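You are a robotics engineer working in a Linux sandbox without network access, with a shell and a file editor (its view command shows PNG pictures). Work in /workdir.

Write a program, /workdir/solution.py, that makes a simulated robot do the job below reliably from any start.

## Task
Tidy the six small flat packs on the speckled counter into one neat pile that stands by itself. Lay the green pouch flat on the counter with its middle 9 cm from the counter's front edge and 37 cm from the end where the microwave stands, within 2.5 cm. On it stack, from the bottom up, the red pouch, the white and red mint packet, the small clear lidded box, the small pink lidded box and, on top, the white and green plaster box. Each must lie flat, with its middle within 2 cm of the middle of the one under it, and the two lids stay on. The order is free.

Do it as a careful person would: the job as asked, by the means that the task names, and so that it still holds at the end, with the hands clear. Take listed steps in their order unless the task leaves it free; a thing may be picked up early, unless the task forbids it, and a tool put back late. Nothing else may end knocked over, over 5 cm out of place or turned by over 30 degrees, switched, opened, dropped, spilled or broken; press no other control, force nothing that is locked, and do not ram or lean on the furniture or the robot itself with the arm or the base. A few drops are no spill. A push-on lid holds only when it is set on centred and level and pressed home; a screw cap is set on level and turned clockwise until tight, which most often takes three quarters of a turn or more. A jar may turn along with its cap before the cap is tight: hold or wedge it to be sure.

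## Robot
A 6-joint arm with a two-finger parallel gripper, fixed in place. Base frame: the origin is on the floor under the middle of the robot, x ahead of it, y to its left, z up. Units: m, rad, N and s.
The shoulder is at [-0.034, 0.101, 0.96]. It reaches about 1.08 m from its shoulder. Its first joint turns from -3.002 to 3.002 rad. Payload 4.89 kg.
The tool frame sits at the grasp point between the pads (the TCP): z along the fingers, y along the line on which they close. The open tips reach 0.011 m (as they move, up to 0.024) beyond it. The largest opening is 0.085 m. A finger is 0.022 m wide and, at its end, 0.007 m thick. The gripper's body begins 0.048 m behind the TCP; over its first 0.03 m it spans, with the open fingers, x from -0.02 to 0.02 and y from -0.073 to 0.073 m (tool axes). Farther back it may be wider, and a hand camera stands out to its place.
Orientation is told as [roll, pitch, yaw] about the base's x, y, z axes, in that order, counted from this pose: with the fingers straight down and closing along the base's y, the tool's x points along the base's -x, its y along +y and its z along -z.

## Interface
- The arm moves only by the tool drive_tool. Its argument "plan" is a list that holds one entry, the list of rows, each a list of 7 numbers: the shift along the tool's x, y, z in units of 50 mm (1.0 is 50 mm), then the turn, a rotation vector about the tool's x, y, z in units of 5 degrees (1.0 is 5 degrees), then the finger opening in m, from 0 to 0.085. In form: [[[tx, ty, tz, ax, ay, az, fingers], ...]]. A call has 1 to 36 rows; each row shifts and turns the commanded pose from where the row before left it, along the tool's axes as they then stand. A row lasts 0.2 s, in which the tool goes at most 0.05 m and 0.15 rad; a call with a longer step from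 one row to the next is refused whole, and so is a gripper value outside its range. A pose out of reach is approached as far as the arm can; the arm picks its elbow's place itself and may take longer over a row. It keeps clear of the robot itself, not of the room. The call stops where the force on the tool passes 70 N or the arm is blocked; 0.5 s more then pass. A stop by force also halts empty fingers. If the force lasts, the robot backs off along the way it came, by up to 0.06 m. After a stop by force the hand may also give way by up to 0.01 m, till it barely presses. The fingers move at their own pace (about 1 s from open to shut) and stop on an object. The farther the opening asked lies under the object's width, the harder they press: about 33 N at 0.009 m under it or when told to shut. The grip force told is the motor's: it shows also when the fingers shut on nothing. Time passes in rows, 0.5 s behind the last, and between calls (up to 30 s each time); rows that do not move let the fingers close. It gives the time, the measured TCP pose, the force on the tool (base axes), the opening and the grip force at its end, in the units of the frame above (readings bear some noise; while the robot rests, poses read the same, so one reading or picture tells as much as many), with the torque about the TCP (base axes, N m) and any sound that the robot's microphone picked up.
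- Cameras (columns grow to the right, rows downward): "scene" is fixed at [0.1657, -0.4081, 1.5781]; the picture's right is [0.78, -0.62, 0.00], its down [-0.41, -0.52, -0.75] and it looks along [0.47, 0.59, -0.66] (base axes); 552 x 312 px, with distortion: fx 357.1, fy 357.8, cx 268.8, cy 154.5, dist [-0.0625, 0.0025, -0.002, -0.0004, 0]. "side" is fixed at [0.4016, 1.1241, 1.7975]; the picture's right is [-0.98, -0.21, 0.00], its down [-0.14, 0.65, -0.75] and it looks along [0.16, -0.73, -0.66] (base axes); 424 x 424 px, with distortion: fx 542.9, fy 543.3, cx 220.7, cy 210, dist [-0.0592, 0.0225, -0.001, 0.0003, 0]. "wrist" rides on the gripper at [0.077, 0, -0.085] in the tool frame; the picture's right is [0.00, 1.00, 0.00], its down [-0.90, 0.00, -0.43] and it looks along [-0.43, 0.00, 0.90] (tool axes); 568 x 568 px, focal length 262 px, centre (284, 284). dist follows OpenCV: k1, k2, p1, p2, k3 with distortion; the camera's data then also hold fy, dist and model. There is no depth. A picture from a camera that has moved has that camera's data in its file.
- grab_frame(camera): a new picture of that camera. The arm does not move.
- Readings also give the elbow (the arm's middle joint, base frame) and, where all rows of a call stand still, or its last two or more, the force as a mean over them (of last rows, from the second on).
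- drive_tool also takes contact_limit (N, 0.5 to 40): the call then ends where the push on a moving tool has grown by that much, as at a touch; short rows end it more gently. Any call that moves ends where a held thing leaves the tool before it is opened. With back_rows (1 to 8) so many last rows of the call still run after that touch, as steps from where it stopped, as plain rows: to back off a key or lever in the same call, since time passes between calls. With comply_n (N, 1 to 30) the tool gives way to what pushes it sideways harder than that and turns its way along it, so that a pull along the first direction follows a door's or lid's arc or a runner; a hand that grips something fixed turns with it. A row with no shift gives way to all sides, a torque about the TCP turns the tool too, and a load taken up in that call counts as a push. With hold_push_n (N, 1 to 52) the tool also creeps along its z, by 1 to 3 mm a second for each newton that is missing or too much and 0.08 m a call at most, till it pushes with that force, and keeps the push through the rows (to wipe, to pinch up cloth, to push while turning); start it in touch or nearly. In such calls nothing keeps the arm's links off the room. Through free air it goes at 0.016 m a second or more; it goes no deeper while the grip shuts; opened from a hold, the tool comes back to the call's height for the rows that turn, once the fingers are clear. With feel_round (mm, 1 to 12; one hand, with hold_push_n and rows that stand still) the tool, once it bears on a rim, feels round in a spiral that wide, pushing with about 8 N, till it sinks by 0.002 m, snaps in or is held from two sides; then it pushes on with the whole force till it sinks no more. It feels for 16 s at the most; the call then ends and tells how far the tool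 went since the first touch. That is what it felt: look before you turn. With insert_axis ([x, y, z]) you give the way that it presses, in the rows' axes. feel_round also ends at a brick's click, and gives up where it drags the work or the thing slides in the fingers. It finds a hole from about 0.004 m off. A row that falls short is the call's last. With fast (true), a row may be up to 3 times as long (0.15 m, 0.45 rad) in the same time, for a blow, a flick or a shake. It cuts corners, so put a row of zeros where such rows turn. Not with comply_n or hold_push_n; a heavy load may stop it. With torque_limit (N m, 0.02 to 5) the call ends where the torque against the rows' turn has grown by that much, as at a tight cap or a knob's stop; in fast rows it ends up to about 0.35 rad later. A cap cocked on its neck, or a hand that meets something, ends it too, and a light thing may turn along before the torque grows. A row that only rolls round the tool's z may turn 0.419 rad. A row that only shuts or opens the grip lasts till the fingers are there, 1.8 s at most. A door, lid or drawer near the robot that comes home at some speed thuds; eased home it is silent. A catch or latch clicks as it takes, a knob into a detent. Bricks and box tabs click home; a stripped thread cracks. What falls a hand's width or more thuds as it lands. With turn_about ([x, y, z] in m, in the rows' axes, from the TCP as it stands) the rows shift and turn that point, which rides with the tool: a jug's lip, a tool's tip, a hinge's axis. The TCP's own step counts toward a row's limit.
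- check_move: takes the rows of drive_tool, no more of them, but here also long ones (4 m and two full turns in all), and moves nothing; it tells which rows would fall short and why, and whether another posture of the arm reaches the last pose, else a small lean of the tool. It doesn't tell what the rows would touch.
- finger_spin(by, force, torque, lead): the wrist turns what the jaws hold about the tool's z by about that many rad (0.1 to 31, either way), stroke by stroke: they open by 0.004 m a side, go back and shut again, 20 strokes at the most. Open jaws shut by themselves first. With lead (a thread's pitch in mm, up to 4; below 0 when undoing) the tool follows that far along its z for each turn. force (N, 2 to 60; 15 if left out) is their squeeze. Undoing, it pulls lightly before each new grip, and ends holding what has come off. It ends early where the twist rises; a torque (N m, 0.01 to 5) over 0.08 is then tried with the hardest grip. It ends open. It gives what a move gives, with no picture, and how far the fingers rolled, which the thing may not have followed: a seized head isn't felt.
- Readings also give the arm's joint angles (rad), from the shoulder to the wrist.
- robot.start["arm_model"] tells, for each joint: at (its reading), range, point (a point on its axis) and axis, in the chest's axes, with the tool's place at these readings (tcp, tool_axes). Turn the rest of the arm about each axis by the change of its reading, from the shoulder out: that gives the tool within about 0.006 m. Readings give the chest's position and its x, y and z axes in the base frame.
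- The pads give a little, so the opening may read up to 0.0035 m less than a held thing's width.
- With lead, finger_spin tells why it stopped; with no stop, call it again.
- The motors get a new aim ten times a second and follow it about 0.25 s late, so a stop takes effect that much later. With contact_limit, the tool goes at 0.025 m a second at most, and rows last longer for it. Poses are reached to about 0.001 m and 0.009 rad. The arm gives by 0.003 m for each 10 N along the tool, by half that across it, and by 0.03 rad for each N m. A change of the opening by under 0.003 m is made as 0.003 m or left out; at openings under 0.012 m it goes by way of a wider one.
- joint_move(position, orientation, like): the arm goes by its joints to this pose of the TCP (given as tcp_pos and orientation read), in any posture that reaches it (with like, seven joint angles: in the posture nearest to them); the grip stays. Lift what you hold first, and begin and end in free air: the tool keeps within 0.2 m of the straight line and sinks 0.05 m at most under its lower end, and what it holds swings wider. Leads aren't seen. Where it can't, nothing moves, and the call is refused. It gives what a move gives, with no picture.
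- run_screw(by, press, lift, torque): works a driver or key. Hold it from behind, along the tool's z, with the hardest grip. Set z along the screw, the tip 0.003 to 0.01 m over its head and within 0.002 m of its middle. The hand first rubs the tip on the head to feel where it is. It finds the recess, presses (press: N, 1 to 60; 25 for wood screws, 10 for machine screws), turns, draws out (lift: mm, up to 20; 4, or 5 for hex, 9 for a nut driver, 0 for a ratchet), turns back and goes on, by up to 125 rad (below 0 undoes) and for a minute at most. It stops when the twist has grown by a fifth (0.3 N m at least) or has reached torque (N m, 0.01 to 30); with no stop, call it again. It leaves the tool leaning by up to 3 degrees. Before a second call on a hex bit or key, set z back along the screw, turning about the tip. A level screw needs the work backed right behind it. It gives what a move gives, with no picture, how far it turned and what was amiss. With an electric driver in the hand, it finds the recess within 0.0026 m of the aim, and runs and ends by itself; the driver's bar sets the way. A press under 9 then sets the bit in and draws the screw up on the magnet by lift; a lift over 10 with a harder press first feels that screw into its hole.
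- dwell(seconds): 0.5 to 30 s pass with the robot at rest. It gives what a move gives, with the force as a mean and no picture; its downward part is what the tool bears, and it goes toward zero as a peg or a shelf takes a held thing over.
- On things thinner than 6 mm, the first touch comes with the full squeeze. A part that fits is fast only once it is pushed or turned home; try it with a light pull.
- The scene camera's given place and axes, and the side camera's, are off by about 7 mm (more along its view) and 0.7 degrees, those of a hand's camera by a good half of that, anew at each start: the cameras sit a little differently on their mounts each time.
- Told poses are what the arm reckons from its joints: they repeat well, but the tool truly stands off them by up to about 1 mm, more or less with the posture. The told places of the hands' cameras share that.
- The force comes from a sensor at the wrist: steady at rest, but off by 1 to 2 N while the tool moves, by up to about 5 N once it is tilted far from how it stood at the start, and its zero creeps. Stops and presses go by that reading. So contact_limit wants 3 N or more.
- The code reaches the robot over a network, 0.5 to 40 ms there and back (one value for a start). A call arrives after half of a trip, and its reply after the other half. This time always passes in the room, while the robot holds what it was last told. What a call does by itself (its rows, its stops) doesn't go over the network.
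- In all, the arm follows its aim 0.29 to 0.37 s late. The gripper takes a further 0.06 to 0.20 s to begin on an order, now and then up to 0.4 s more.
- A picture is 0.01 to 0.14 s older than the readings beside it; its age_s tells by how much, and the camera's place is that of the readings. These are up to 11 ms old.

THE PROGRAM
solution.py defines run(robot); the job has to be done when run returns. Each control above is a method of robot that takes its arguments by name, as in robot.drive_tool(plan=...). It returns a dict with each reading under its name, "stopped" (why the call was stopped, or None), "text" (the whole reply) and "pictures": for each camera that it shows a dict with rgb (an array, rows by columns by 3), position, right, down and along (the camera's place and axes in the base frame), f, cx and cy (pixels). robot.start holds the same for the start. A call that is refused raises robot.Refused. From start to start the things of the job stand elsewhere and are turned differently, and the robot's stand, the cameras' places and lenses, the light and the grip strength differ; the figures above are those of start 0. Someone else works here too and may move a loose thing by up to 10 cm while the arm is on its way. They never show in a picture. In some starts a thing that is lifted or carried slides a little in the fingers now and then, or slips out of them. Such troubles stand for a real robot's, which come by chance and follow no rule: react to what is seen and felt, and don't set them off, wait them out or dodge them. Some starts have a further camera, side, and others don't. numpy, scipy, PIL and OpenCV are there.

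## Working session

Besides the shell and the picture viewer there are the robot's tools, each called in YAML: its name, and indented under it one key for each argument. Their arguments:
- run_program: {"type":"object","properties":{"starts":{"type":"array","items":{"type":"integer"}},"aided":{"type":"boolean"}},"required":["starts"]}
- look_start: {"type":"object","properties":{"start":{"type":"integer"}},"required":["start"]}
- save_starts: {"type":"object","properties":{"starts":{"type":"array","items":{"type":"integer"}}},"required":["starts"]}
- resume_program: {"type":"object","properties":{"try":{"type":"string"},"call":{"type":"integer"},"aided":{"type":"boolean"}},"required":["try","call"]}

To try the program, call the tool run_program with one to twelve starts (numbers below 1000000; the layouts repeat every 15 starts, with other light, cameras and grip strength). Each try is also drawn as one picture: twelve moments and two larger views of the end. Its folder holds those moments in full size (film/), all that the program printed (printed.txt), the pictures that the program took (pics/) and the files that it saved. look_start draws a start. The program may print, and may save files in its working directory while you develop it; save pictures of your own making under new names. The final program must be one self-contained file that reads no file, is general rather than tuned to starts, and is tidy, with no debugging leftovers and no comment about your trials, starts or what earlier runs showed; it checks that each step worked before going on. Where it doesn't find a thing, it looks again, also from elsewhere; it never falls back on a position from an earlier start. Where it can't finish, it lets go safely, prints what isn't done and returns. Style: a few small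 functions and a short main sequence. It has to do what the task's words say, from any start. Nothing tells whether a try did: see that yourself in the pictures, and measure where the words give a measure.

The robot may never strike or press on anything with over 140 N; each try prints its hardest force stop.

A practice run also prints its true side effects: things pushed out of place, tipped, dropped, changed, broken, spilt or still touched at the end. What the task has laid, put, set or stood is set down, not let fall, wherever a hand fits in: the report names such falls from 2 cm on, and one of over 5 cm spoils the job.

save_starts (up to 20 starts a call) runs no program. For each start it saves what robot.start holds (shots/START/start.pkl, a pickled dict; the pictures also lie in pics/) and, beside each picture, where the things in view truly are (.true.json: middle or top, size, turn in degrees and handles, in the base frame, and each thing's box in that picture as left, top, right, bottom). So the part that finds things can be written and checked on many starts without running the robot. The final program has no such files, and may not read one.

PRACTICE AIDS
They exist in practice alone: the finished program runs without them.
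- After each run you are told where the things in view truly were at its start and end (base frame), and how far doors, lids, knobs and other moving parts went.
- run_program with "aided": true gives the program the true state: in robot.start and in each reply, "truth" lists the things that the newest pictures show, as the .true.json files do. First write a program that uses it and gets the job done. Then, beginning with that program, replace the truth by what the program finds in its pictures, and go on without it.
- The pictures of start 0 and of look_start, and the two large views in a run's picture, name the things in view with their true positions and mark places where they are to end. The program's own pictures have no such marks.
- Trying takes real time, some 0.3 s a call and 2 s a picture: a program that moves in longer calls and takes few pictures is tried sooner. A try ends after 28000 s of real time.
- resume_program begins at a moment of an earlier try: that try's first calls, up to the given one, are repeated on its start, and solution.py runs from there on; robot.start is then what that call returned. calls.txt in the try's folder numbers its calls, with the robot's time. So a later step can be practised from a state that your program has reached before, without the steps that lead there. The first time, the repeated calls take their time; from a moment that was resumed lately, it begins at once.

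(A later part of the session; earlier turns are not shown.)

View /workdir/v/w.png

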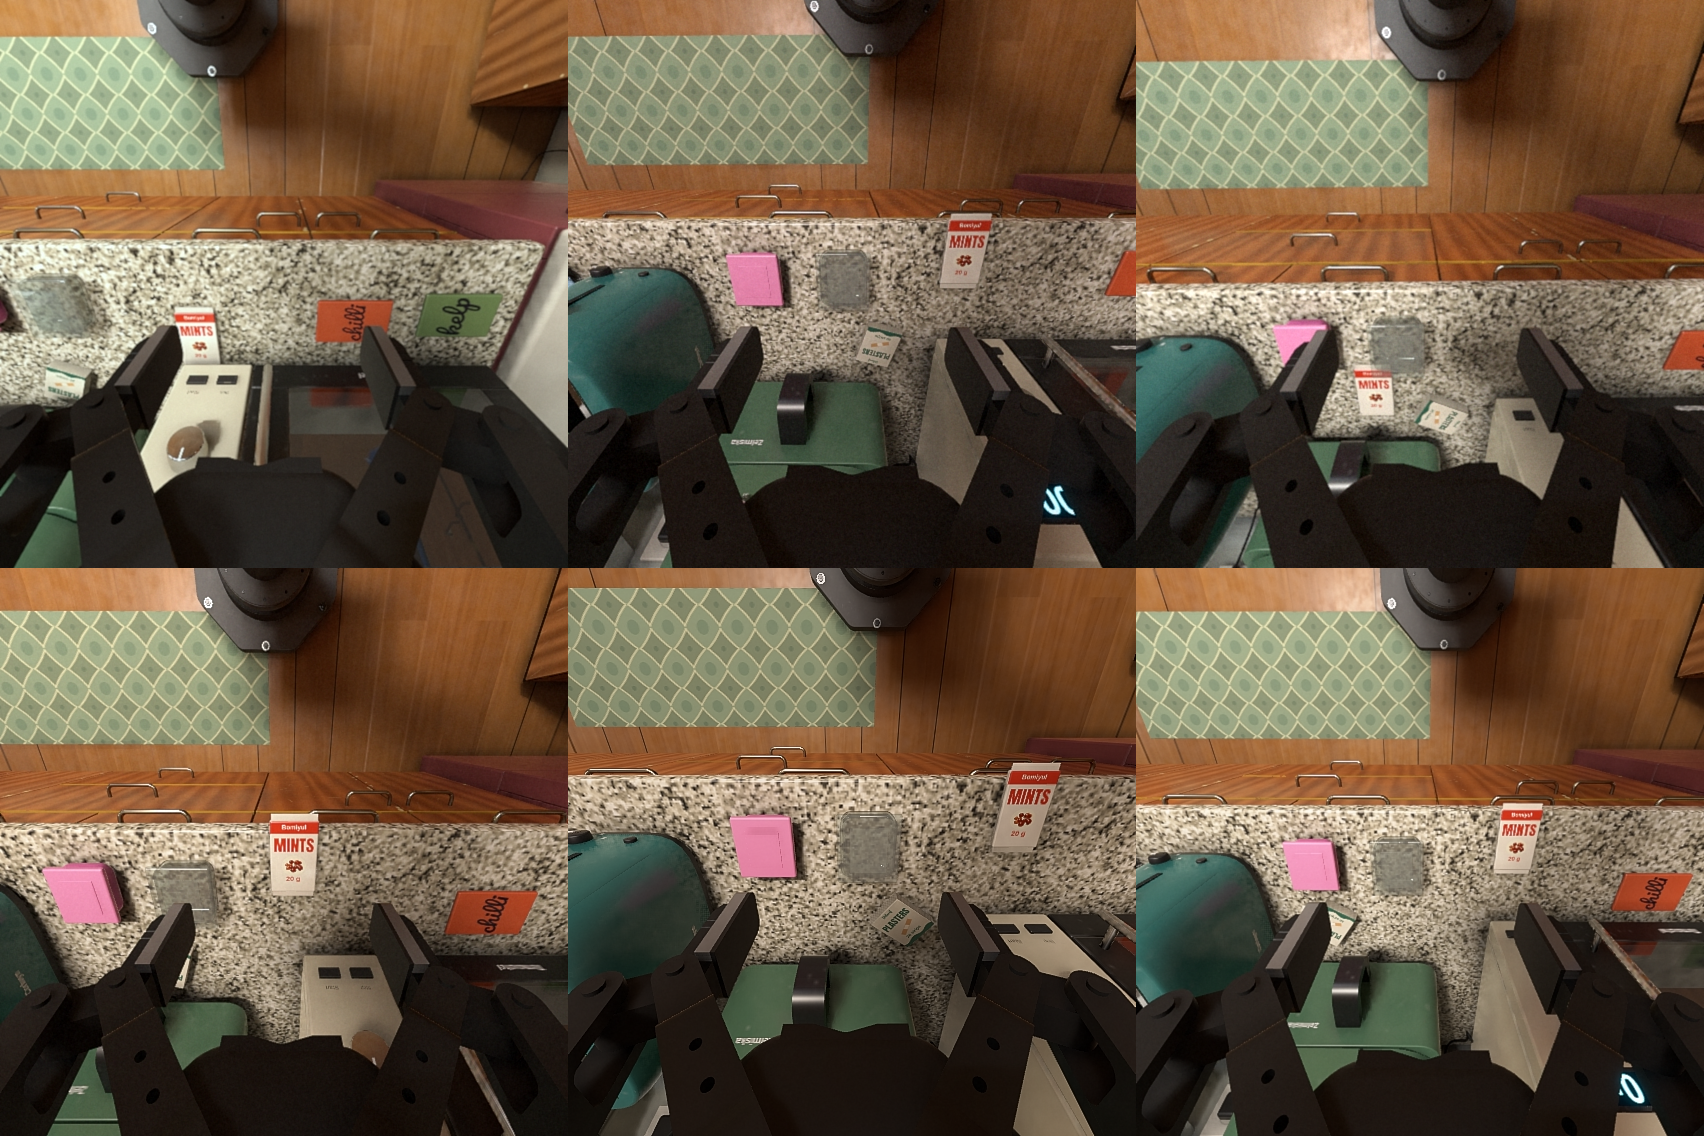

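```bash
cd /workdir; mkdir -p dev; cat > dev/lib0.py <<'E'
import numpy as np, pickle, time, os
from scipy.spatial.transform import Rotation as Rot
DOWN=np.diag([-1.,1,-1])
def attitude(yaw=0.,lean=0.,toward=0.):
    "yaw about vertical, then fingers leaned by lean toward the heading toward (degrees)"
    t=np.radians(toward)
    return Rot.from_rotvec(np.radians(lean)*np.array([np.sin(t),-np.cos(t),0])).as_matrix()@Rot.from_euler('z',yaw,degrees=True).as_matrix()@DOWN
class Arm:
    def __init__(s,robot):
        s.robot=robot; s.take(robot.start); s.grip=0.085; s.shots=[]
    def take(s,r):
        s.last=r; s.p=np.array(r['tcp_pos']); s.R=Rot.from_euler('xyz',r['orientation']).as_matrix()@DOWN
        return r
    def rows(s,p0,R0,p1,R1,step=0.04,turn=0.13):
        rv=Rot.from_matrix(R0.T@R1).as_rotvec()
        n=int(max(1,np.ceil(np.linalg.norm(p1-p0)/step),np.ceil(np.linalg.norm(rv)/turn)))
        out=[];R=R0
        for i in range(n):
            out.append([*(R.T@(p1-p0)/n/0.05),*(np.degrees(rv)/n/5),s.grip]); R=R@Rot.from_rotvec(rv/n).as_matrix()
        return [[float(v) for v in r] for r in out]
    def go(s,p,R=None,step=0.04,quiet=False,**kw):
        R=s.R if R is None else R; p=np.array(p,float)
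        rows=s.rows(s.p,s.R,p,R,step)
        for i in range(0,len(rows),36):
            r=s.take(s.robot.drive_tool(plan=[rows[i:i+36]],**kw))
            if r['stopped']: break
        if not quiet: print('go',p.round(4),'err mm',((s.p-p)*1000).round(1),'deg',np.degrees(Rot.from_matrix(s.R@R.T).as_rotvec()).round(2),'F',r['force'],'w',r['grip_width'],r['grip_force'],'t',r['t'],r['stopped'])
        return r
    def fingers(s,w):
        s.grip=w; r=s.take(s.robot.drive_tool(plan=[[[0,0,0,0,0,0,w]]]))
        print('fingers',w,'->',r['grip_width'],r['grip_force'],'F',r['force'],r['tcp_pos'],'t',r['t']); return r
    def shot(s,cam='wrist'):
        r=s.robot.grab_frame(camera=cam)
        pic=dict(r['pictures'][cam]); pic['tcp']=s.p.copy(); pic['R']=s.R.copy(); pic['truth']=r.get('truth'); pic['cam']=cam; pic['grip']=s.grip
        s.shots.append(pic); return pic
    def save(s): pickle.dump(s.shots,open('shots.pkl','wb'))
E
cat > dev/e1.py <<'E'
def run(robot):
    a=Arm(robot)
    print(os.getcwd())
    xe,ye=0.55,0.6
    t0=time.time()
    r=a.go([xe-0.05,ye-0.1,1.1],attitude(0,20))
    print(time.time()-t0,list(r.keys()),list(r.get('pictures',{}).keys())); print(r['text'])
    a.shot()
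    r=robot.grab_frame(camera='wrist'); print(list(r.keys()),r['text'])
    for y in (0.3,0.1,-0.1,-0.3):
        a.go([xe-0.0,y,1.05],attitude(0,20)); a.shot()
    for y in (-0.3,-0.1,0.1,0.3,0.55):
        a.go([xe-0.03,y,1.08],attitude(0,65)); a.shot()
    a.go([xe+0.02,0.45,1.0],attitude(-70,50,-70)); a.shot()
    a.go([xe+0.04,0.05,1.0],attitude(-50,50,-50)); a.shot()
    a.go([xe+0.04,0.05,1.0],attitude(50,50,50)); a.shot()
    a.go([xe+0.04,-0.15,1.0],attitude(40,50,40)); a.shot()
    a.save()
E
cat dev/lib0.py dev/e1.py > solution.py
```

```text
(no output)
```

run_program:
  starts: [0]
  aided: true

```text
start 0: the program ran to its end; ended at 28 s after 29 calls; force stops 0; side effects: none; picture: runs/002_start0/film.png
truly, at the start (base frame, m): kelp pouch middle [0.661, 0.512, 0.853], turned 180.0 degrees; chilli pouch middle [0.653, 0.357, 0.853], turned 180.0 degrees; mint packet middle [0.596, 0.11, 0.854], turned 90.0 degrees; food box middle [0.62, -0.07, 0.864], turned 180.0 degrees; food box middle [0.62, -0.2, 0.861], turned 180.0 degrees; food box lid middle [0.62, -0.07, 0.882], turned 180.0 degrees; plaster box middle [0.741, 0.013, 0.859], turned 45.0 degrees; food box lid middle [0.62, -0.2, 0.876], turned 180.0 degrees; microwave door middle [0.746, 0.386, 1.001], turned to 0.0 degrees (shut 0.0, open 100.0)
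truly, at the end (base frame, m): kelp pouch middle [0.661, 0.512, 0.853], turned 180.0 degrees; chilli pouch middle [0.653, 0.357, 0.853], turned 180.0 degrees; mint packet middle [0.596, 0.11, 0.854], turned 90.0 degrees; food box middle [0.62, -0.07, 0.864], turned 180.0 degrees; food box middle [0.62, -0.2, 0.861], turned 180.0 degrees; food box lid middle [0.62, -0.07, 0.882], turned 180.0 degrees; plaster box middle [0.741, 0.013, 0.859], turned 45.0 degrees; food box lid middle [0.62, -0.2, 0.876], turned 180.0 degrees; toaster cancel button middle [0.603, -0.355, 0.888], slid to -0.0 (shut 0.0, open 0.002); air fryer timer dial middle [0.816, -0.185, 1.08], turned to 0.0 degrees (shut 0.0, open 270.0); air fryer temperature dial middle [0.816, -0.095, 1.08], turned to 0.0 degrees (shut 0.0, open 270.0); toaster lever middle [0.709, -0.385, 0.976], slid to -0.0 (shut 0.0, open 0.076); toaster middle [0.74, -0.385, 0.945], turned -90.0 degrees; toaster browning dial middle [0.6, -0.415, 0.888], turned to 100.0 degrees (shut 0.0, open 250.0); air fryer basket middle [0.885, -0.14, 0.938], slid to 0.0 (shut 0.0, open 0.195); counter third drawer middle [0.745, -0.15, 0.724], slid to 0.0 (shut 0.0, open 0.37)
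truly, parts that move: microwave door turns from 0 (shut) to 100 (open) degrees: 0 at the start, 0 to 0 on the way, 0 at the end; microwave time dial turns from 0 (shut) to 330 (open) degrees: -0 at the start, -0 to -0 on the way, -0 at the end; kimchi fridge dial turns from 0 (shut) to 90 (open) degrees: 0 at the start, 0 to 0 on the way, 0 at the end; microwave stop button slides from 0 (shut) to 2 (open) mm: -0 at the start, -0 to -0 on the way, -0 at the end; microwave start button slides from 0 (shut) to 2 (open) mm: -0 at the start, -0 to -0 on the way, -0 at the end; counter second drawer slides from 0 (shut) to 370 (open) mm: 0 at the start, 0 to 0 on the way, 0 at the end; counter first drawer slides from 0 (shut) to 370 (open) mm: 0 at the start, 0 to 0 on the way, 0 at the end; microwave turntable turns from 0 (shut) to 90 (open) degrees: 0 at the start, 0 to 0 on the way, 0 at the end
/workdir/runs/002_start0
go [0.5 0.5 1.1] err mm [0.2 0.3 0.3] deg [0.   0.29 0.  ] F [-0.3, 0.1, -0.4] w 0.0852 0.1 t 1.5 None
1.2112479209899902 ['stopped', 'text', 't', 'tcp_pos', 'orientation', 'force', 'ft_torque', 'grip_width', 'grip_force', 'joint angles', 'elbow', "joints allow a turn about the tool's z of", 'chest position', 'chest axes', 'truth', 'pictures'] []
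t: 1.5
tcp_pos: [0.5002, 0.5003, 1.1003]
orientation: [0.0, -0.344, 0.0]
force: [-0.3, 0.1, -0.4]
ft_torque: [-0.02, -0.08, -0.07]
grip_width: 0.0852
grip_force: 0.1
joint angles: [0.73, 0.281, 0.0, 1.459, 2.0, 1.798, 0.7]
elbow: [0.1429, 0.0839, 1.3681]
joints allow a turn about the tool's z of: [2.269, -3.665]
chest position: [-0.0001, -0.0001, 0.96]
chest axes: [[1.0, 0.0, 0.0], [0.0, 1.0, 0.0], [0.0, 0.0, 1.0]]
['stopped', 'text', 'taken', 'truth', 'pictures'] taken
go [0.55 0.3  1.05] err mm [-0.2 -0.2 -0.2] deg [ 0.11 -0.28  0.27] F [-1.4, 0.1, -0.1] w 0.0852 0.0 t 3.5 None
go [0.55 0.1  1.05] err mm [-0.5 -0.1  0.4] deg [-0.11 -0.11 -0.15] F [-0.7, 0.5, 0.4] w 0.0852 0.0 t 5.2 None
go [ 0.55 -0.1   1.05] err mm [ 0.2 -0.7 -0.4] deg [ 0.22 -0.11  0.08] F [-0.8, 0.3, 0.3] w 0.0852 0.1 t 6.9 None
go [ 0.55 -0.3   1.05] err mm [-1.2  0.1  1.3] deg [-0.11  0.29  0.19] F [-0.3, 0.0, 0.7] w 0.0852 0.0 t 8.6 None
go [ 0.52 -0.3   1.08] err mm [ 0.3  0.4 -0.4] deg [-0.17  0.03 -0.36] F [-1.2, 0.7, -1.9] w 0.0852 0.1 t 10.7 None
go [ 0.52 -0.1   1.08] err mm [-0.7  0.  -0.2] deg [-0.19 -0.09 -0.24] F [-1.0, 1.0, -1.5] w 0.0852 0.1 t 12.4 None
go [0.52 0.1  1.08] err mm [-0.9  0.   0.3] deg [ 0.17 -0.32  0.19] F [-1.5, 0.5, -1.4] w 0.0852 0.1 t 14.3 None
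go [0.52 0.3  1.08] err mm [-0.1 -0.4  0.5] deg [ 0.1   0.03 -0.19] F [-1.1, 0.5, -2.5] w 0.0852 0.0 t 16.2 None
go [0.52 0.55 1.08] err mm [-1.2  0.6 -0.1] deg [-0.    0.2   0.11] F [-1.0, 0.6, -2.0] w 0.0852 0.1 t 18.4 None
go [0.57 0.45 1.  ] err mm [-36.3  71.3  57. ] deg [-6.36 -9.23 49.73] F [-1.2, 0.6, -1.4] w 0.0852 0.1 t 19.9 None
go [0.59 0.05 1.  ] err mm [ 0.9 -0.1  1.1] deg [-0.01 -0.11  0.18] F [-0.5, -0.7, -1.1] w 0.0852 0.1 t 23.0 None
go [0.59 0.05 1.  ] err mm [0.1 0.2 0.2] deg [-0.19 -0.08 -0.03] F [-0.3, 1.7, -1.7] w 0.0852 0.0 t 26.5 None
go [ 0.59 -0.15  1.  ] err mm [ 0.2 -0.6 -0.4] deg [0.32 0.24 0.19] F [-0.7, 1.9, -1.5] w 0.0852 0.1 t 28.4 None
```

```bash
cd /workdir; ls runs/002_start0 runs/002_start0/pics; cat runs/002_start0/calls.txt | head -30; cat > dev/sheet.py <<'E'
import cv2,numpy as np,sys,pickle
def sheet(ims,cols,path,scale=1):
    h=max(i.shape[0] for i in ims); w=max(i.shape[1] for i in ims)
    ims=[np.pad(i,((0,h-i.shape[0]),(0,w-i.shape[1]),(0,0))) for i in ims]
    while len(ims)%cols: ims.append(np.zeros_like(ims[0]))
    o=np.vstack([np.hstack(ims[i:i+cols]) for i in range(0,len(ims),cols)])
    if scale!=1: o=cv2.resize(o,None,fx=scale,fy=scale,interpolation=cv2.INTER_AREA if scale<1 else cv2.INTER_CUBIC)
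    cv2.imwrite(path,o)
E
python3 -c "
import sys;sys.path.insert(0,'dev')
from sheet import *
S=pickle.load(open('runs/002_start0/shots.pkl','rb'))
sheet([s['rgb'][:,:,::-1] for s in S[:6]],3,'v/a.png')
sheet([s['rgb'][::-1,::-1,::-1] for s in S[6:]],4,'v/b.png',0.85)
"
```

```text
runs/002_start0:
calls.txt
film
film.png
pics
printed.txt
shots.pkl
solution.py

runs/002_start0/pics:
000_scene.json
000_scene.png
000_side.json
000_side.png
000_wrist.json
000_wrist.png
002_wrist.json
002_wrist.png
003_wrist.json
003_wrist.png
005_wrist.json
005_wrist.png
008_wrist.json
008_wrist.png
010_wrist.json
010_wrist.png
012_wrist.json
012_wrist.png
015_wrist.json
015_wrist.png
017_wrist.json
017_wrist.png
019_wrist.json
019_wrist.png
022_wrist.json
022_wrist.png
024_wrist.json
024_wrist.png
026_wrist.json
026_wrist.png
029_wrist.json
029_wrist.png
031_wrist.json
031_wrist.png
034_wrist.json
034_wrist.png
1 1.5 s drive_tool
2 1.5 s grab_frame
3 1.6 s grab_frame
4 3.5 s drive_tool
5 3.5 s grab_frame
6 5.2 s drive_tool
7 5.2 s grab_frame
8 6.9 s drive_tool
9 6.9 s grab_frame
10 8.6 s drive_tool
11 8.6 s grab_frame
12 10.7 s drive_tool
13 10.7 s grab_frame
14 12.4 s drive_tool
15 12.4 s grab_frame
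16 14.3 s drive_tool
17 14.3 s grab_frame
18 16.2 s drive_tool
19 16.3 s grab_frame
20 18.4 s drive_tool
21 18.4 s grab_frame
22 19.9 s drive_tool
23 19.9 s grab_frame
24 23.0 s drive_tool
25 23.0 s grab_frame
26 26.5 s drive_tool
27 26.5 s grab_frame
28 28.4 s drive_tool
29 28.5 s grab_frame
```

View /workdir/v/a.png

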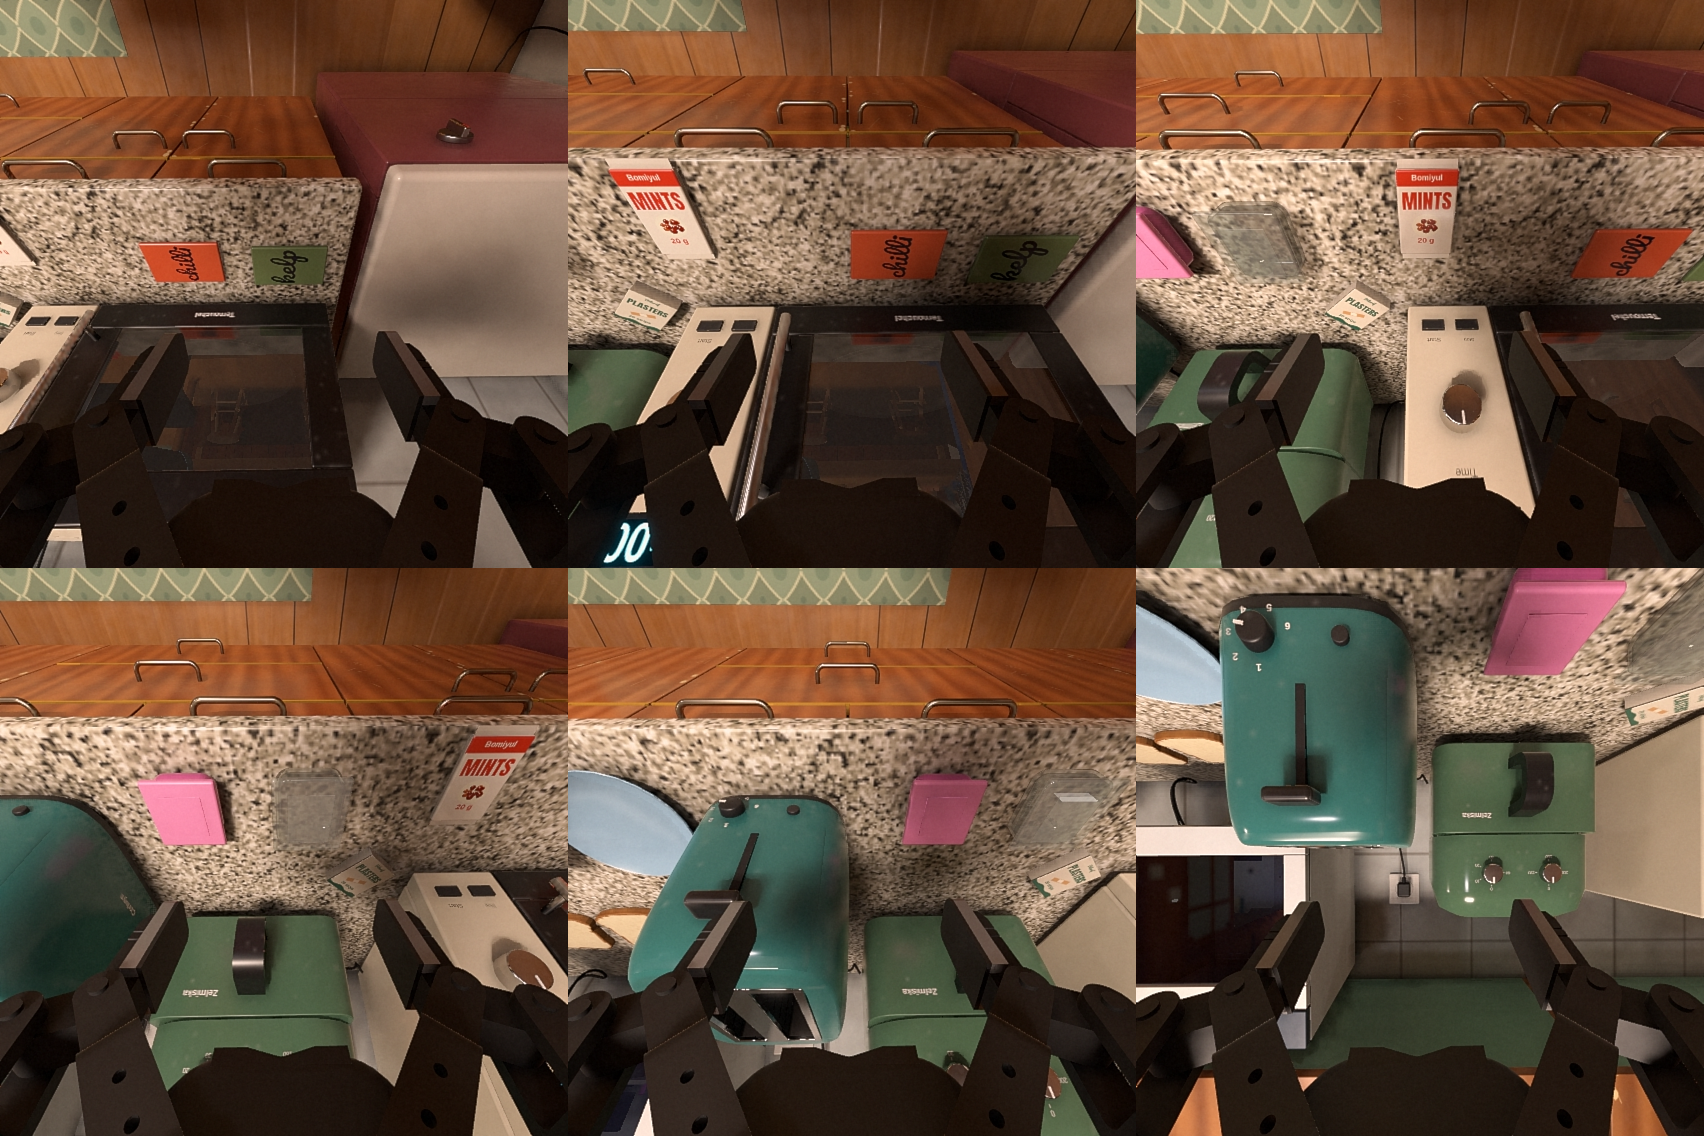

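View /workdir/v/b.png

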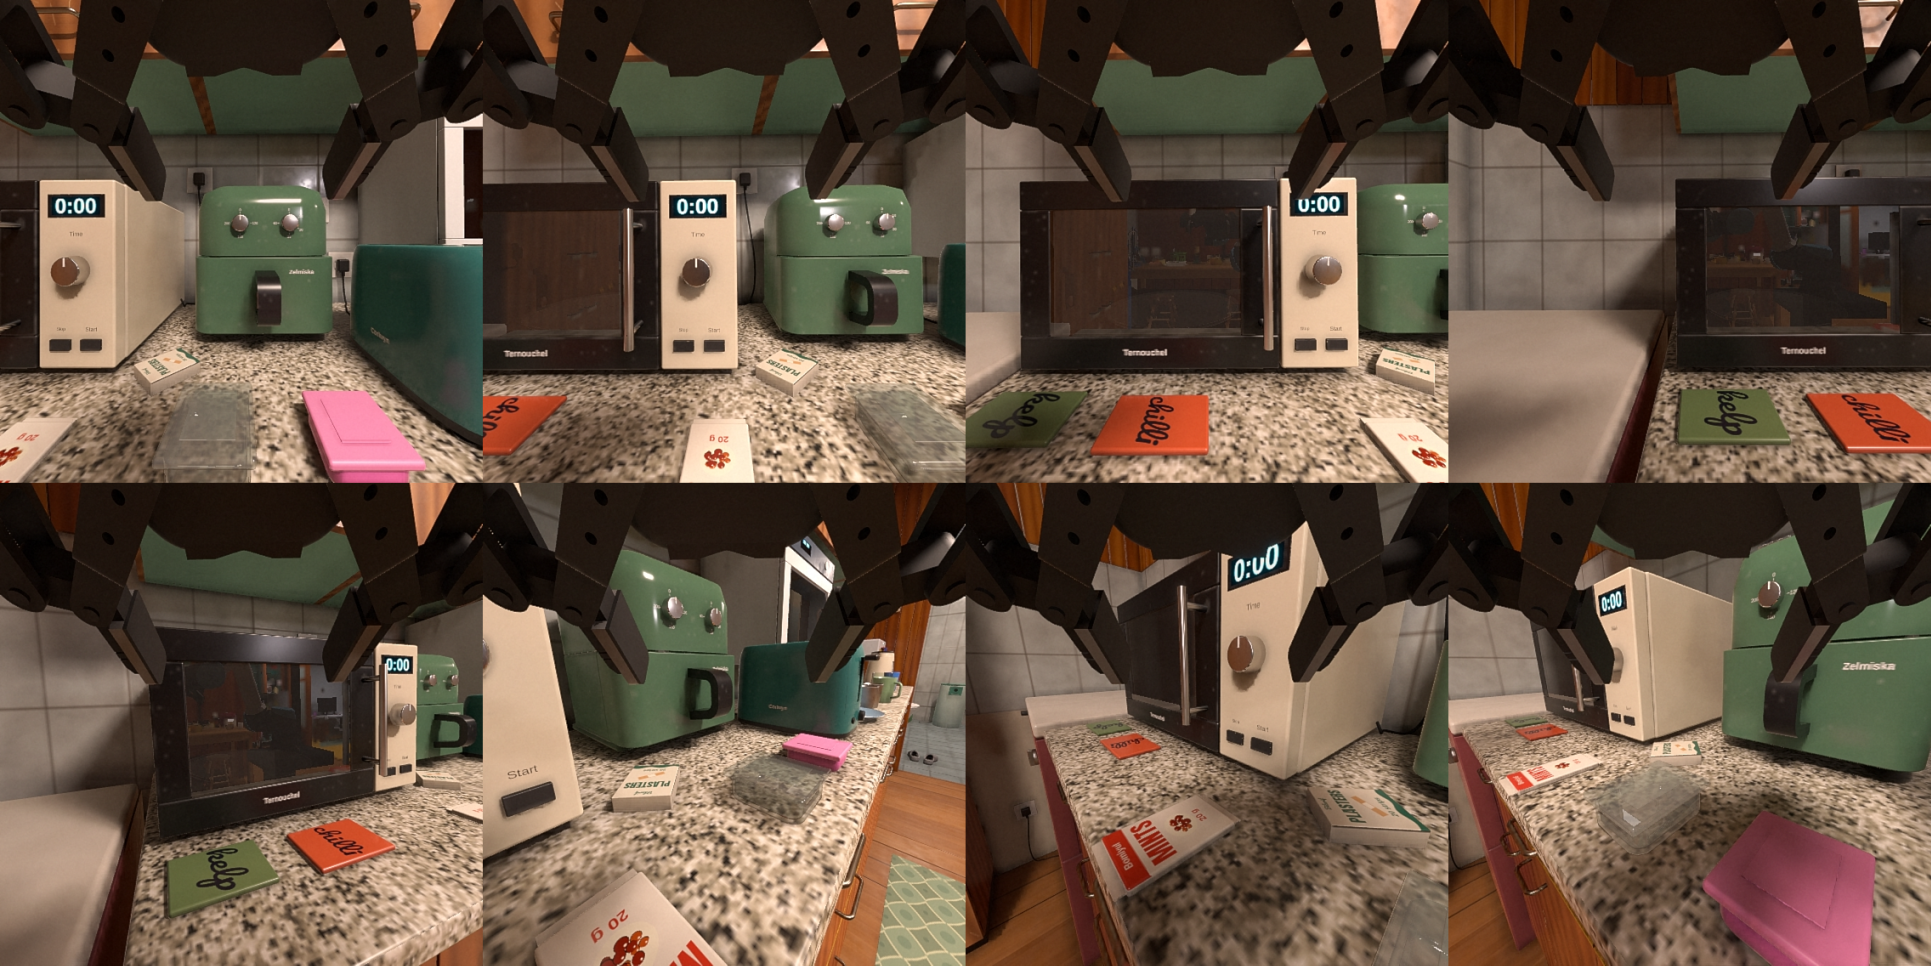

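```bash
cd /workdir; cat > dev/cal0.py <<'E'
import numpy as np,cv2,pickle,sys
from scipy.spatial.transform import Rotation as Rot
from scipy.optimize import least_squares
def cam(pic,c=np.zeros(6)):
    A=np.array([pic['right'],pic['down'],pic['along']]).T
    A=Rot.from_matrix(A).as_matrix()
    return np.array(pic['position'])+A@c[:3], A@Rot.from_rotvec(c[3:6]).as_matrix()
def proj(pic,P,c):
    o,A=cam(pic,c); q=(np.asarray(P)-o)@A
    return q[...,:2]/q[...,2:]*pic['f']+[pic['cx']-OFF,pic['cy']-OFF]
OFF=0.5
def ray(pic,uv,c):
    o,A=cam(pic,c); uv=np.asarray(uv,float)
    d=np.concatenate([(uv-[pic['cx']-OFF,pic['cy']-OFF])/pic['f'],np.ones(uv.shape[:-1]+(1,))],-1)@A.T
    return o,d
def onplane(pic,uv,z,c):
    o,d=ray(pic,uv,c); return o+d*((z-o[2])/d[...,2:])
def ortho(pic,x0,x1,y0,y1,z,c,res=0.001):
    X,Y=np.meshgrid(np.arange(x0,x1,res),np.arange(y0,y1,res),indexing='ij')
    P=np.stack([X,Y,np.full_like(X,z)],-1); uv=proj(pic,P,c).astype(np.float32)
    o,A=cam(pic,c)
    ok=((P-o)@A[:,2]>0.02)&(uv[...,0]>1)&(uv[...,0]<566)&(uv[...,1]>1)&(uv[...,1]<325)
    return cv2.remap(pic['rgb'],uv[...,0],uv[...,1],cv2.INTER_LINEAR),ok
def matches(a,b,box,z,c):
    (A,ma),(B,mb)=ortho(a,*box,z,c),ortho(b,*box,z,c)
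    A=cv2.GaussianBlur(A.mean(2).astype(np.float32),(0,0),1);B=cv2.GaussianBlur(B.mean(2).astype(np.float32),(0,0),1)
    out=[];r=14;s=16
    for i in range(r+s,A.shape[0]-r-s,12):
        for j in range(r+s,A.shape[1]-r-s,12):
            if not(ma[i-r:i+r+1,j-r:j+r+1].all() and mb[i-r:i+r+1,j-r:j+r+1].all()): continue
            m=cv2.matchTemplate(B[i-r-s:i+r+s+1,j-r-s:j+r+s+1],A[i-r:i+r+1,j-r:j+r+1],cv2.TM_CCOEFF_NORMED)
            _,v,_,(u,w)=cv2.minMaxLoc(m)
            if v<0.8 or min(u,w)==0 or max(u,w)==2*s: continue
            if np.sort(m.ravel())[-60]>v-0.2: continue
            du=0.5*(m[w,u-1]-m[w,u+1])/(m[w,u-1]-2*v+m[w,u+1]); dw=0.5*(m[w-1,u]-m[w+1,u])/(m[w-1,u]-2*v+m[w+1,u])
            out.append([proj(a,[box[0]+i*.001,box[2]+j*.001,z],c),proj(b,[box[0]+(i+w+dw-s)*.001,box[2]+(j+u+du-s)*.001,z],c)])
    return np.array(out).reshape(-1,2,2)
def calibrate(S,box,z=0.85,fixz=False):
    x=np.r_[np.zeros(6),z]
    for it in range(2):
        M=[(a,b,matches(a,b,box,x[6],x[:6])) for i,a in enumerate(S) for b in S[:i]]
        M=[m for m in M if len(m[2])>5]
        def f(x):
            return np.concatenate([((onplane(a,m[:,0],x[6],x)-onplane(b,m[:,1],x[6],x))[:,:2]*1000).ravel() for a,b,m in M]+[x[:3]/0.004,x[3:6]/0.007,[(x[6]-z)*(1e6 if fixz else 0)]])
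        r=least_squares(f,x,loss='soft_l1',f_scale=0.5,x_scale=0.001); x=r.x
        print(len(M),len(r.fun),'mm',(x[:3]*1000).round(2),'deg',np.degrees(x[3:6]).round(3),'z',x[6].round(5),'med',np.median(abs(r.fun)).round(3))
    return x
if __name__=='__main__':
    S=pickle.load(open('runs/002_start0/shots.pkl','rb'))
    x=calibrate(S,(0.53,0.85,-0.35,0.62))
    np.save('dev/c0.npy',x)
    sys.path.insert(0,'dev'); from sheet import sheet
    ims=[]
    for s in S[:5]:
        im,ok=ortho(s,0.5,0.9,-0.4,0.7,0.85,x[:6]); ims.append(im[:,:,::-1]*ok[...,None])
    sheet(ims[1:4],1,'v/a.png')
E
python3 dev/cal0.py
```

```text
82 35635 mm [-0.5  -0.01  0.12] deg [0.268 0.675 0.536] z 0.85023 med 0.381
81 35597 mm [-0.49 -0.02  0.11] deg [0.259 0.675 0.539] z 0.85026 med 0.374
```

View /workdir/v/a.png

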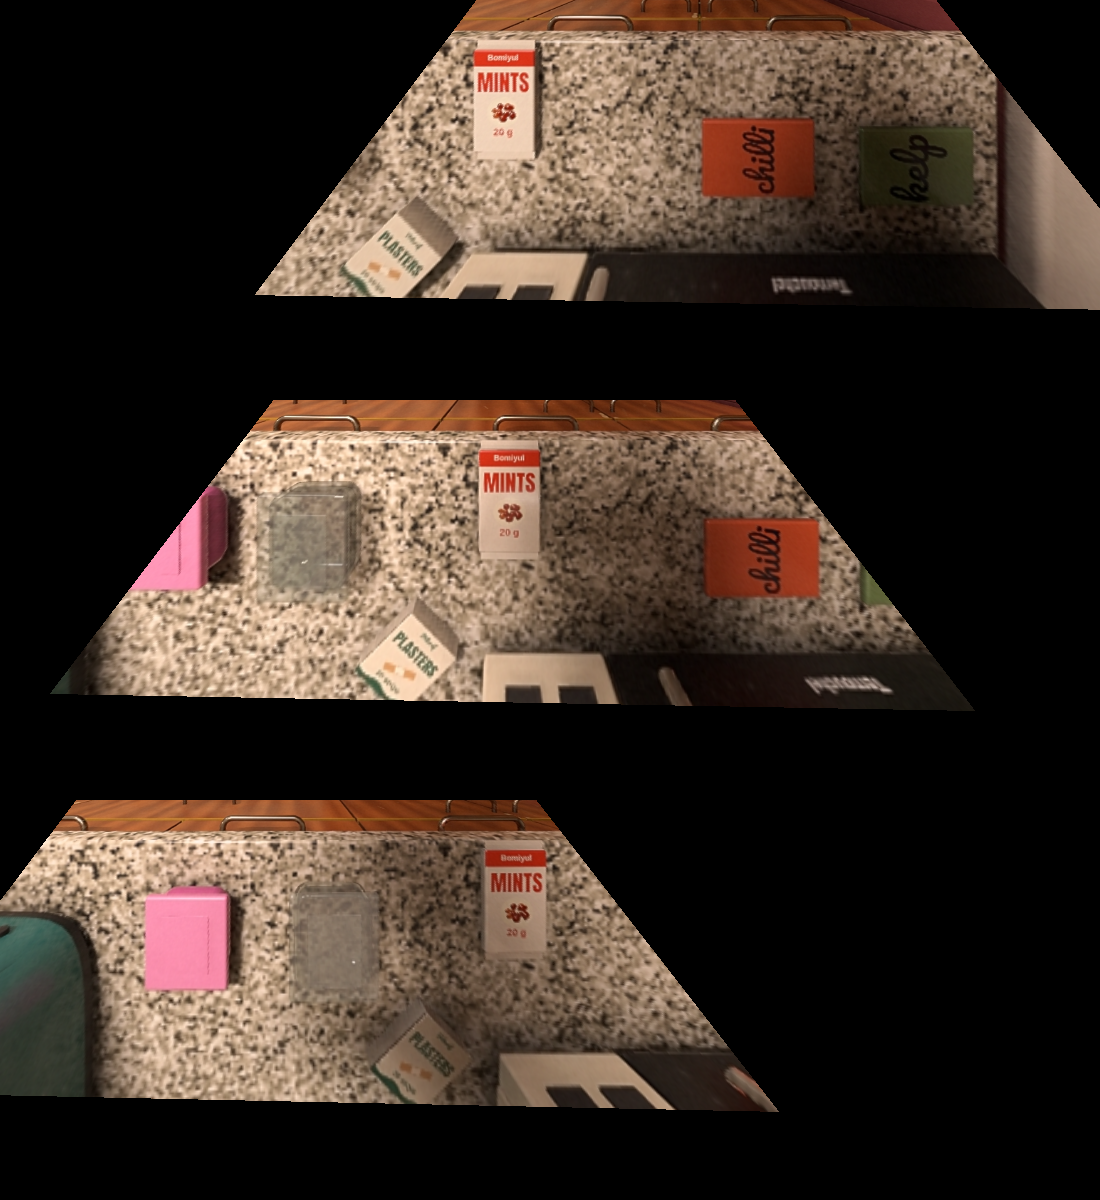

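```bash
cd /workdir; cat > dev/ov.py <<'E'
import sys;sys.path.insert(0,'dev')
from cal0 import *; from sheet import sheet
S=pickle.load(open('runs/002_start0/shots.pkl','rb')); c=np.load('dev/c0.npy')
B=[(0.732,1.07,0.083,0.575,0.862,1.14),(0.686,0.702,0.218,0.234,0.90,1.10),(0.718,0.732,0.118,0.164,0.984,1.03),
(0.82,1.1,-0.27,-0.01,0.86,1.17),(0.75,0.82,-0.16,-0.12,0.91,1.0),(0.605,0.875,-0.47,-0.30,0.85,1.04),(0.55,1.1,0.63,1.2,0,0.87),(0.85,1.15,-0.6,0.6,1.4,1.8)]
def draw(s,k=2):
    im=cv2.resize(s['rgb'][:,:,::-1],None,fx=k,fy=k,interpolation=cv2.INTER_CUBIC); im=(255*(im/255.)**0.7).astype(np.uint8)
    o,A=cam(s,c)
    for b in B:
        C=np.array([[b[i],b[2+j],b[4+l]] for i in(0,1) for j in(0,1) for l in (0,1)])
        for i in range(8):
            for j in range(i):
                if bin(i^j).count('1')==1:
                    P=C[i]+np.linspace(0,1,40)[:,None]*(C[j]-C[i]); P=P[(P-o)@A[:,2]>0.03]
                    if len(P)>1: cv2.polylines(im,[((proj(s,P,c)+.5)*k-.5).round().astype(np.int32)],False,(0,255,255),1)
    return im[::-1,::-1]
if __name__=='__main__':
    sheet([draw(S[i])[200:950,100:1050] for i in (6,7,11,13)],2,'v/a.png')
E
python3 dev/ov.py
```

```text
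(no output)
```

View /workdir/v/a.png

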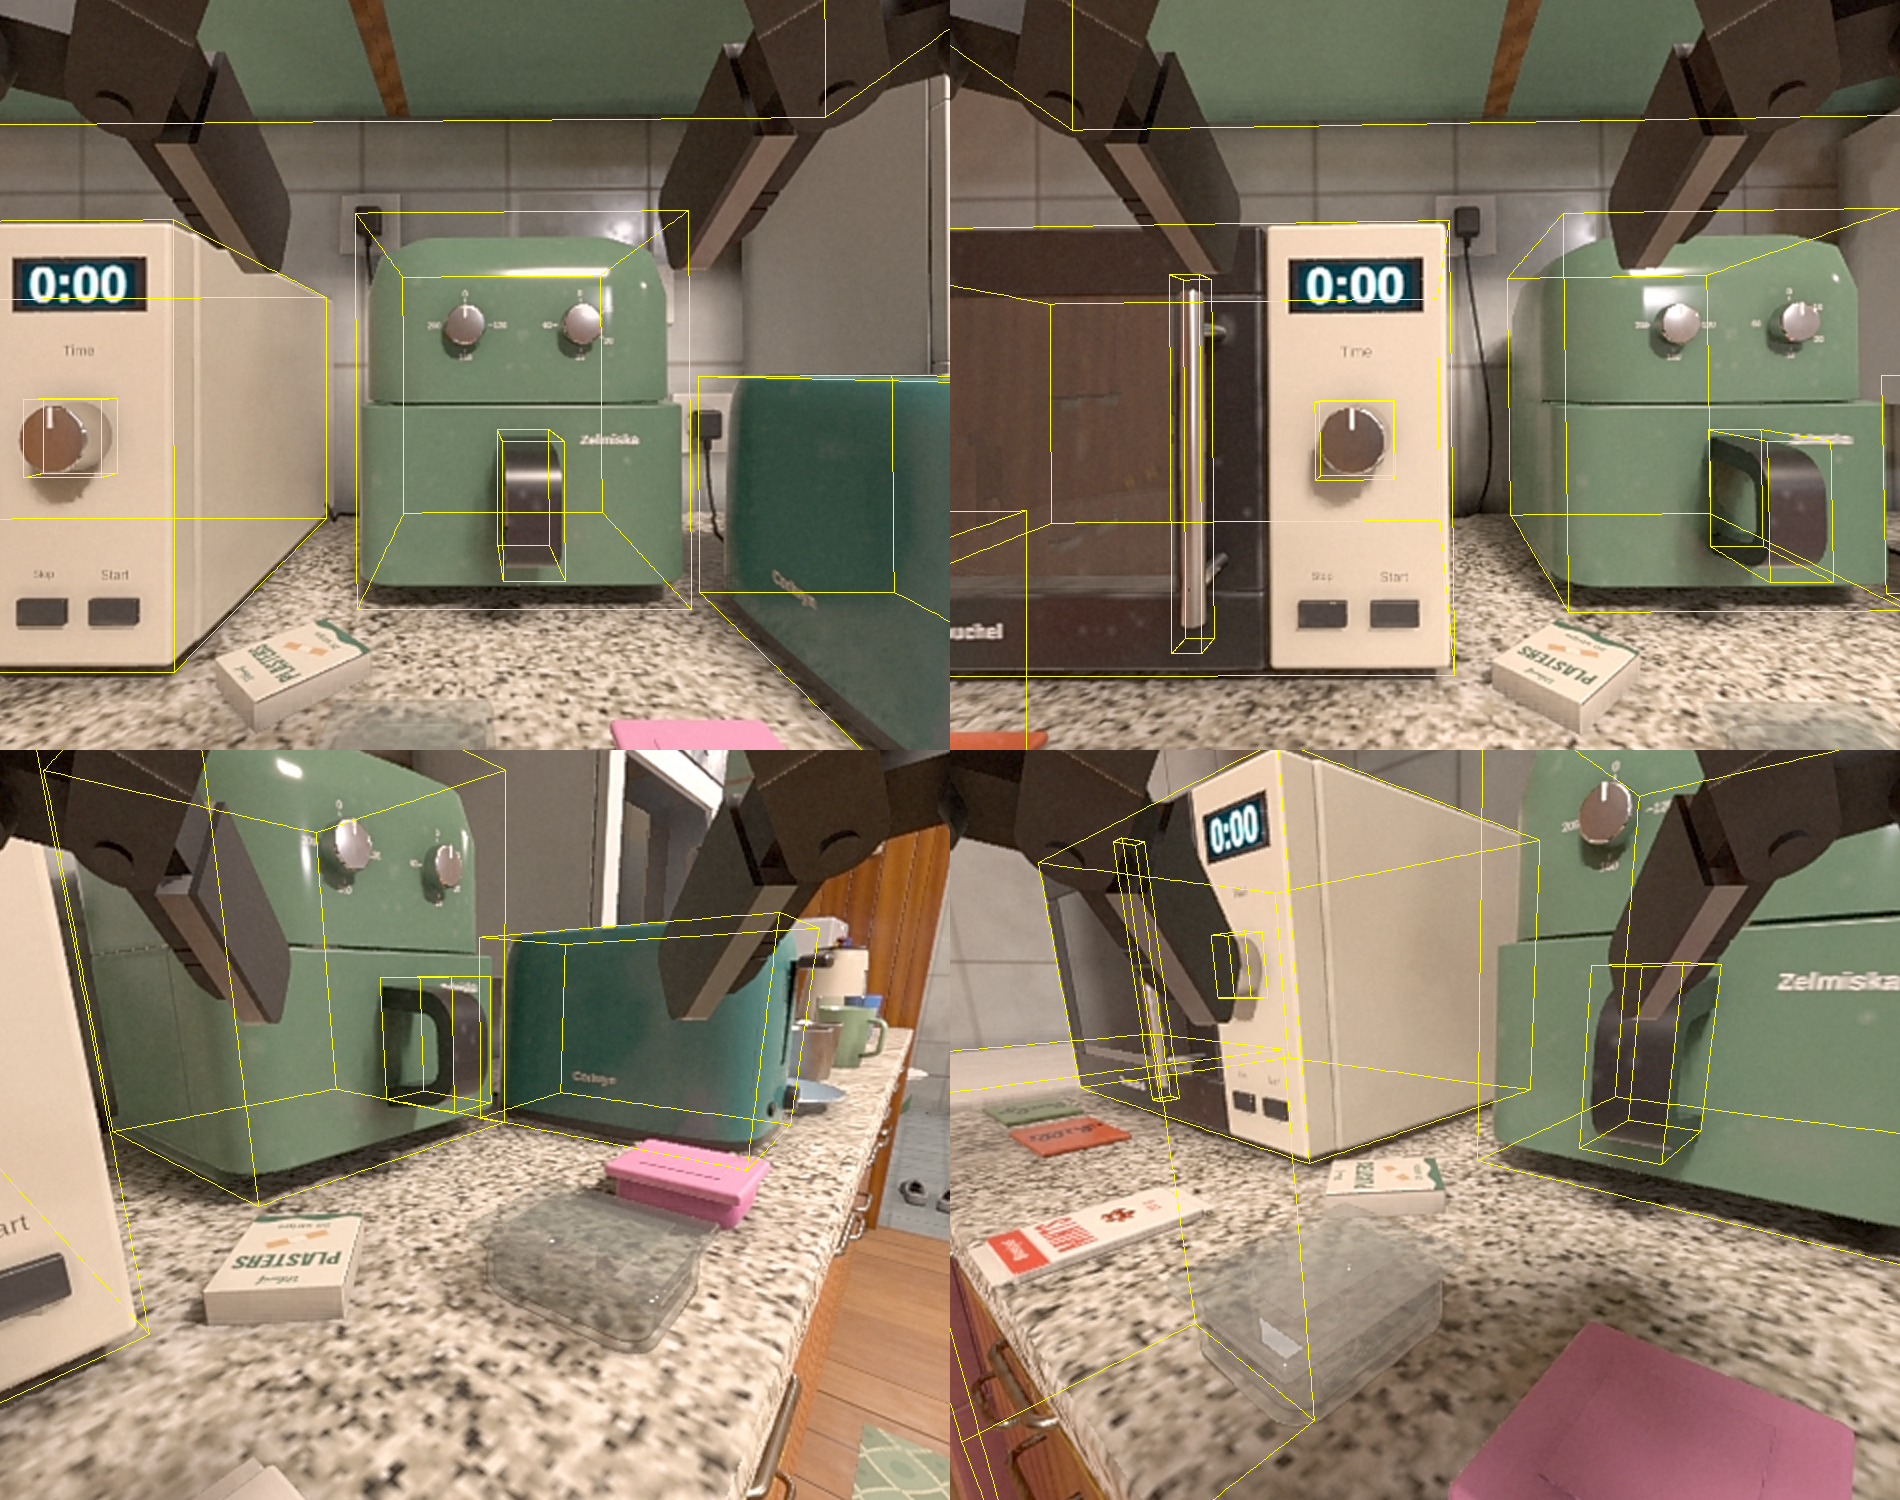

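```bash
cd /workdir; cat >> dev/lib0.py <<'E'
def show(a,*names):
    pic=a.shot()
    for t in pic['truth']['things'] if isinstance(pic['truth'],dict) else pic['truth']:
        if any(n in t['name'] for n in names): print('   TRUE',t['name'],t['centre'],t.get('yaw'),t.get('tilt'))
def hold(a,n=1):
    r=a.take(a.robot.drive_tool(plan=[[[0,0,0,0,0,0,a.grip]]*n])); print('hold',r['tcp_pos'],r['force'],r['ft_torque'],r['grip_width'],r['grip_force']); return r
E
cat > dev/e2.py <<'E'
def run(robot):
    a=Arm(robot)
    xe,ye=0.55,0.6
    a.go([0.6,0.23,0.92],attitude())
    for w,reach in ((0.085,0.011),(0.075,0.015),(0.06,0.019),(0.04,0.023),(0.0,0.024)):
        a.fingers(w); hold(a,3)
        a.go([0.6,0.23,0.85+reach+0.005],attitude()); hold(a,2)
        r=a.go([0.6,0.23,0.85+reach-0.005],attitude(),step=0.0007,contact_limit=3); print(r['text'][:200].split('\n')[0]); hold(a,3)
        a.go([0.6,0.23,0.89],attitude())
    # drag chilli
    a.fingers(0.05)
    R=attitude(0,15)
    a.go([0.62,0.357,0.92],R)
    a.go([0.645,0.357,0.885],R); show(a,'chilli')
    a.go([0.645,0.357,0.87],R,step=0.0007,contact_limit=4); hold(a,3)
    p=a.p.copy()
    a.go(p+[-0.04,0,-0.001],R,step=0.005); hold(a,3); show(a,'chilli')
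    a.go(a.p+[0,0,0.04],R); show(a,'chilli')
    a.fingers(0.085)
    # pink by lid, clear by lid
    for y,top,w in ((-0.07,0.886,0.078),(-0.2,0.88,0.073)):
        a.go([0.6,a.p[1],0.95],attitude())
        a.go([0.62,y,0.93],attitude()); show(a,'food')
        a.go([0.62,y,top-0.002],attitude(),step=0.01,contact_limit=5)
        a.fingers(w-0.004); hold(a,3); show(a,'food')
        a.go(a.p+[0,0,0.015],step=0.004); hold(a,3); show(a,'food')
        a.go(a.p+[0.0,0.02,0.0]); a.go(a.p+[0.0,-0.02,0.0]); show(a,'food')
        a.go([0.62,y,top-0.002],attitude(),step=0.002,contact_limit=4)
        a.fingers(0.085)
        a.go([0.62,y,0.93],attitude()); show(a,'food')
    a.save()
E
cat dev/lib0.py dev/e2.py > solution.py
```

```text
(no output)
```

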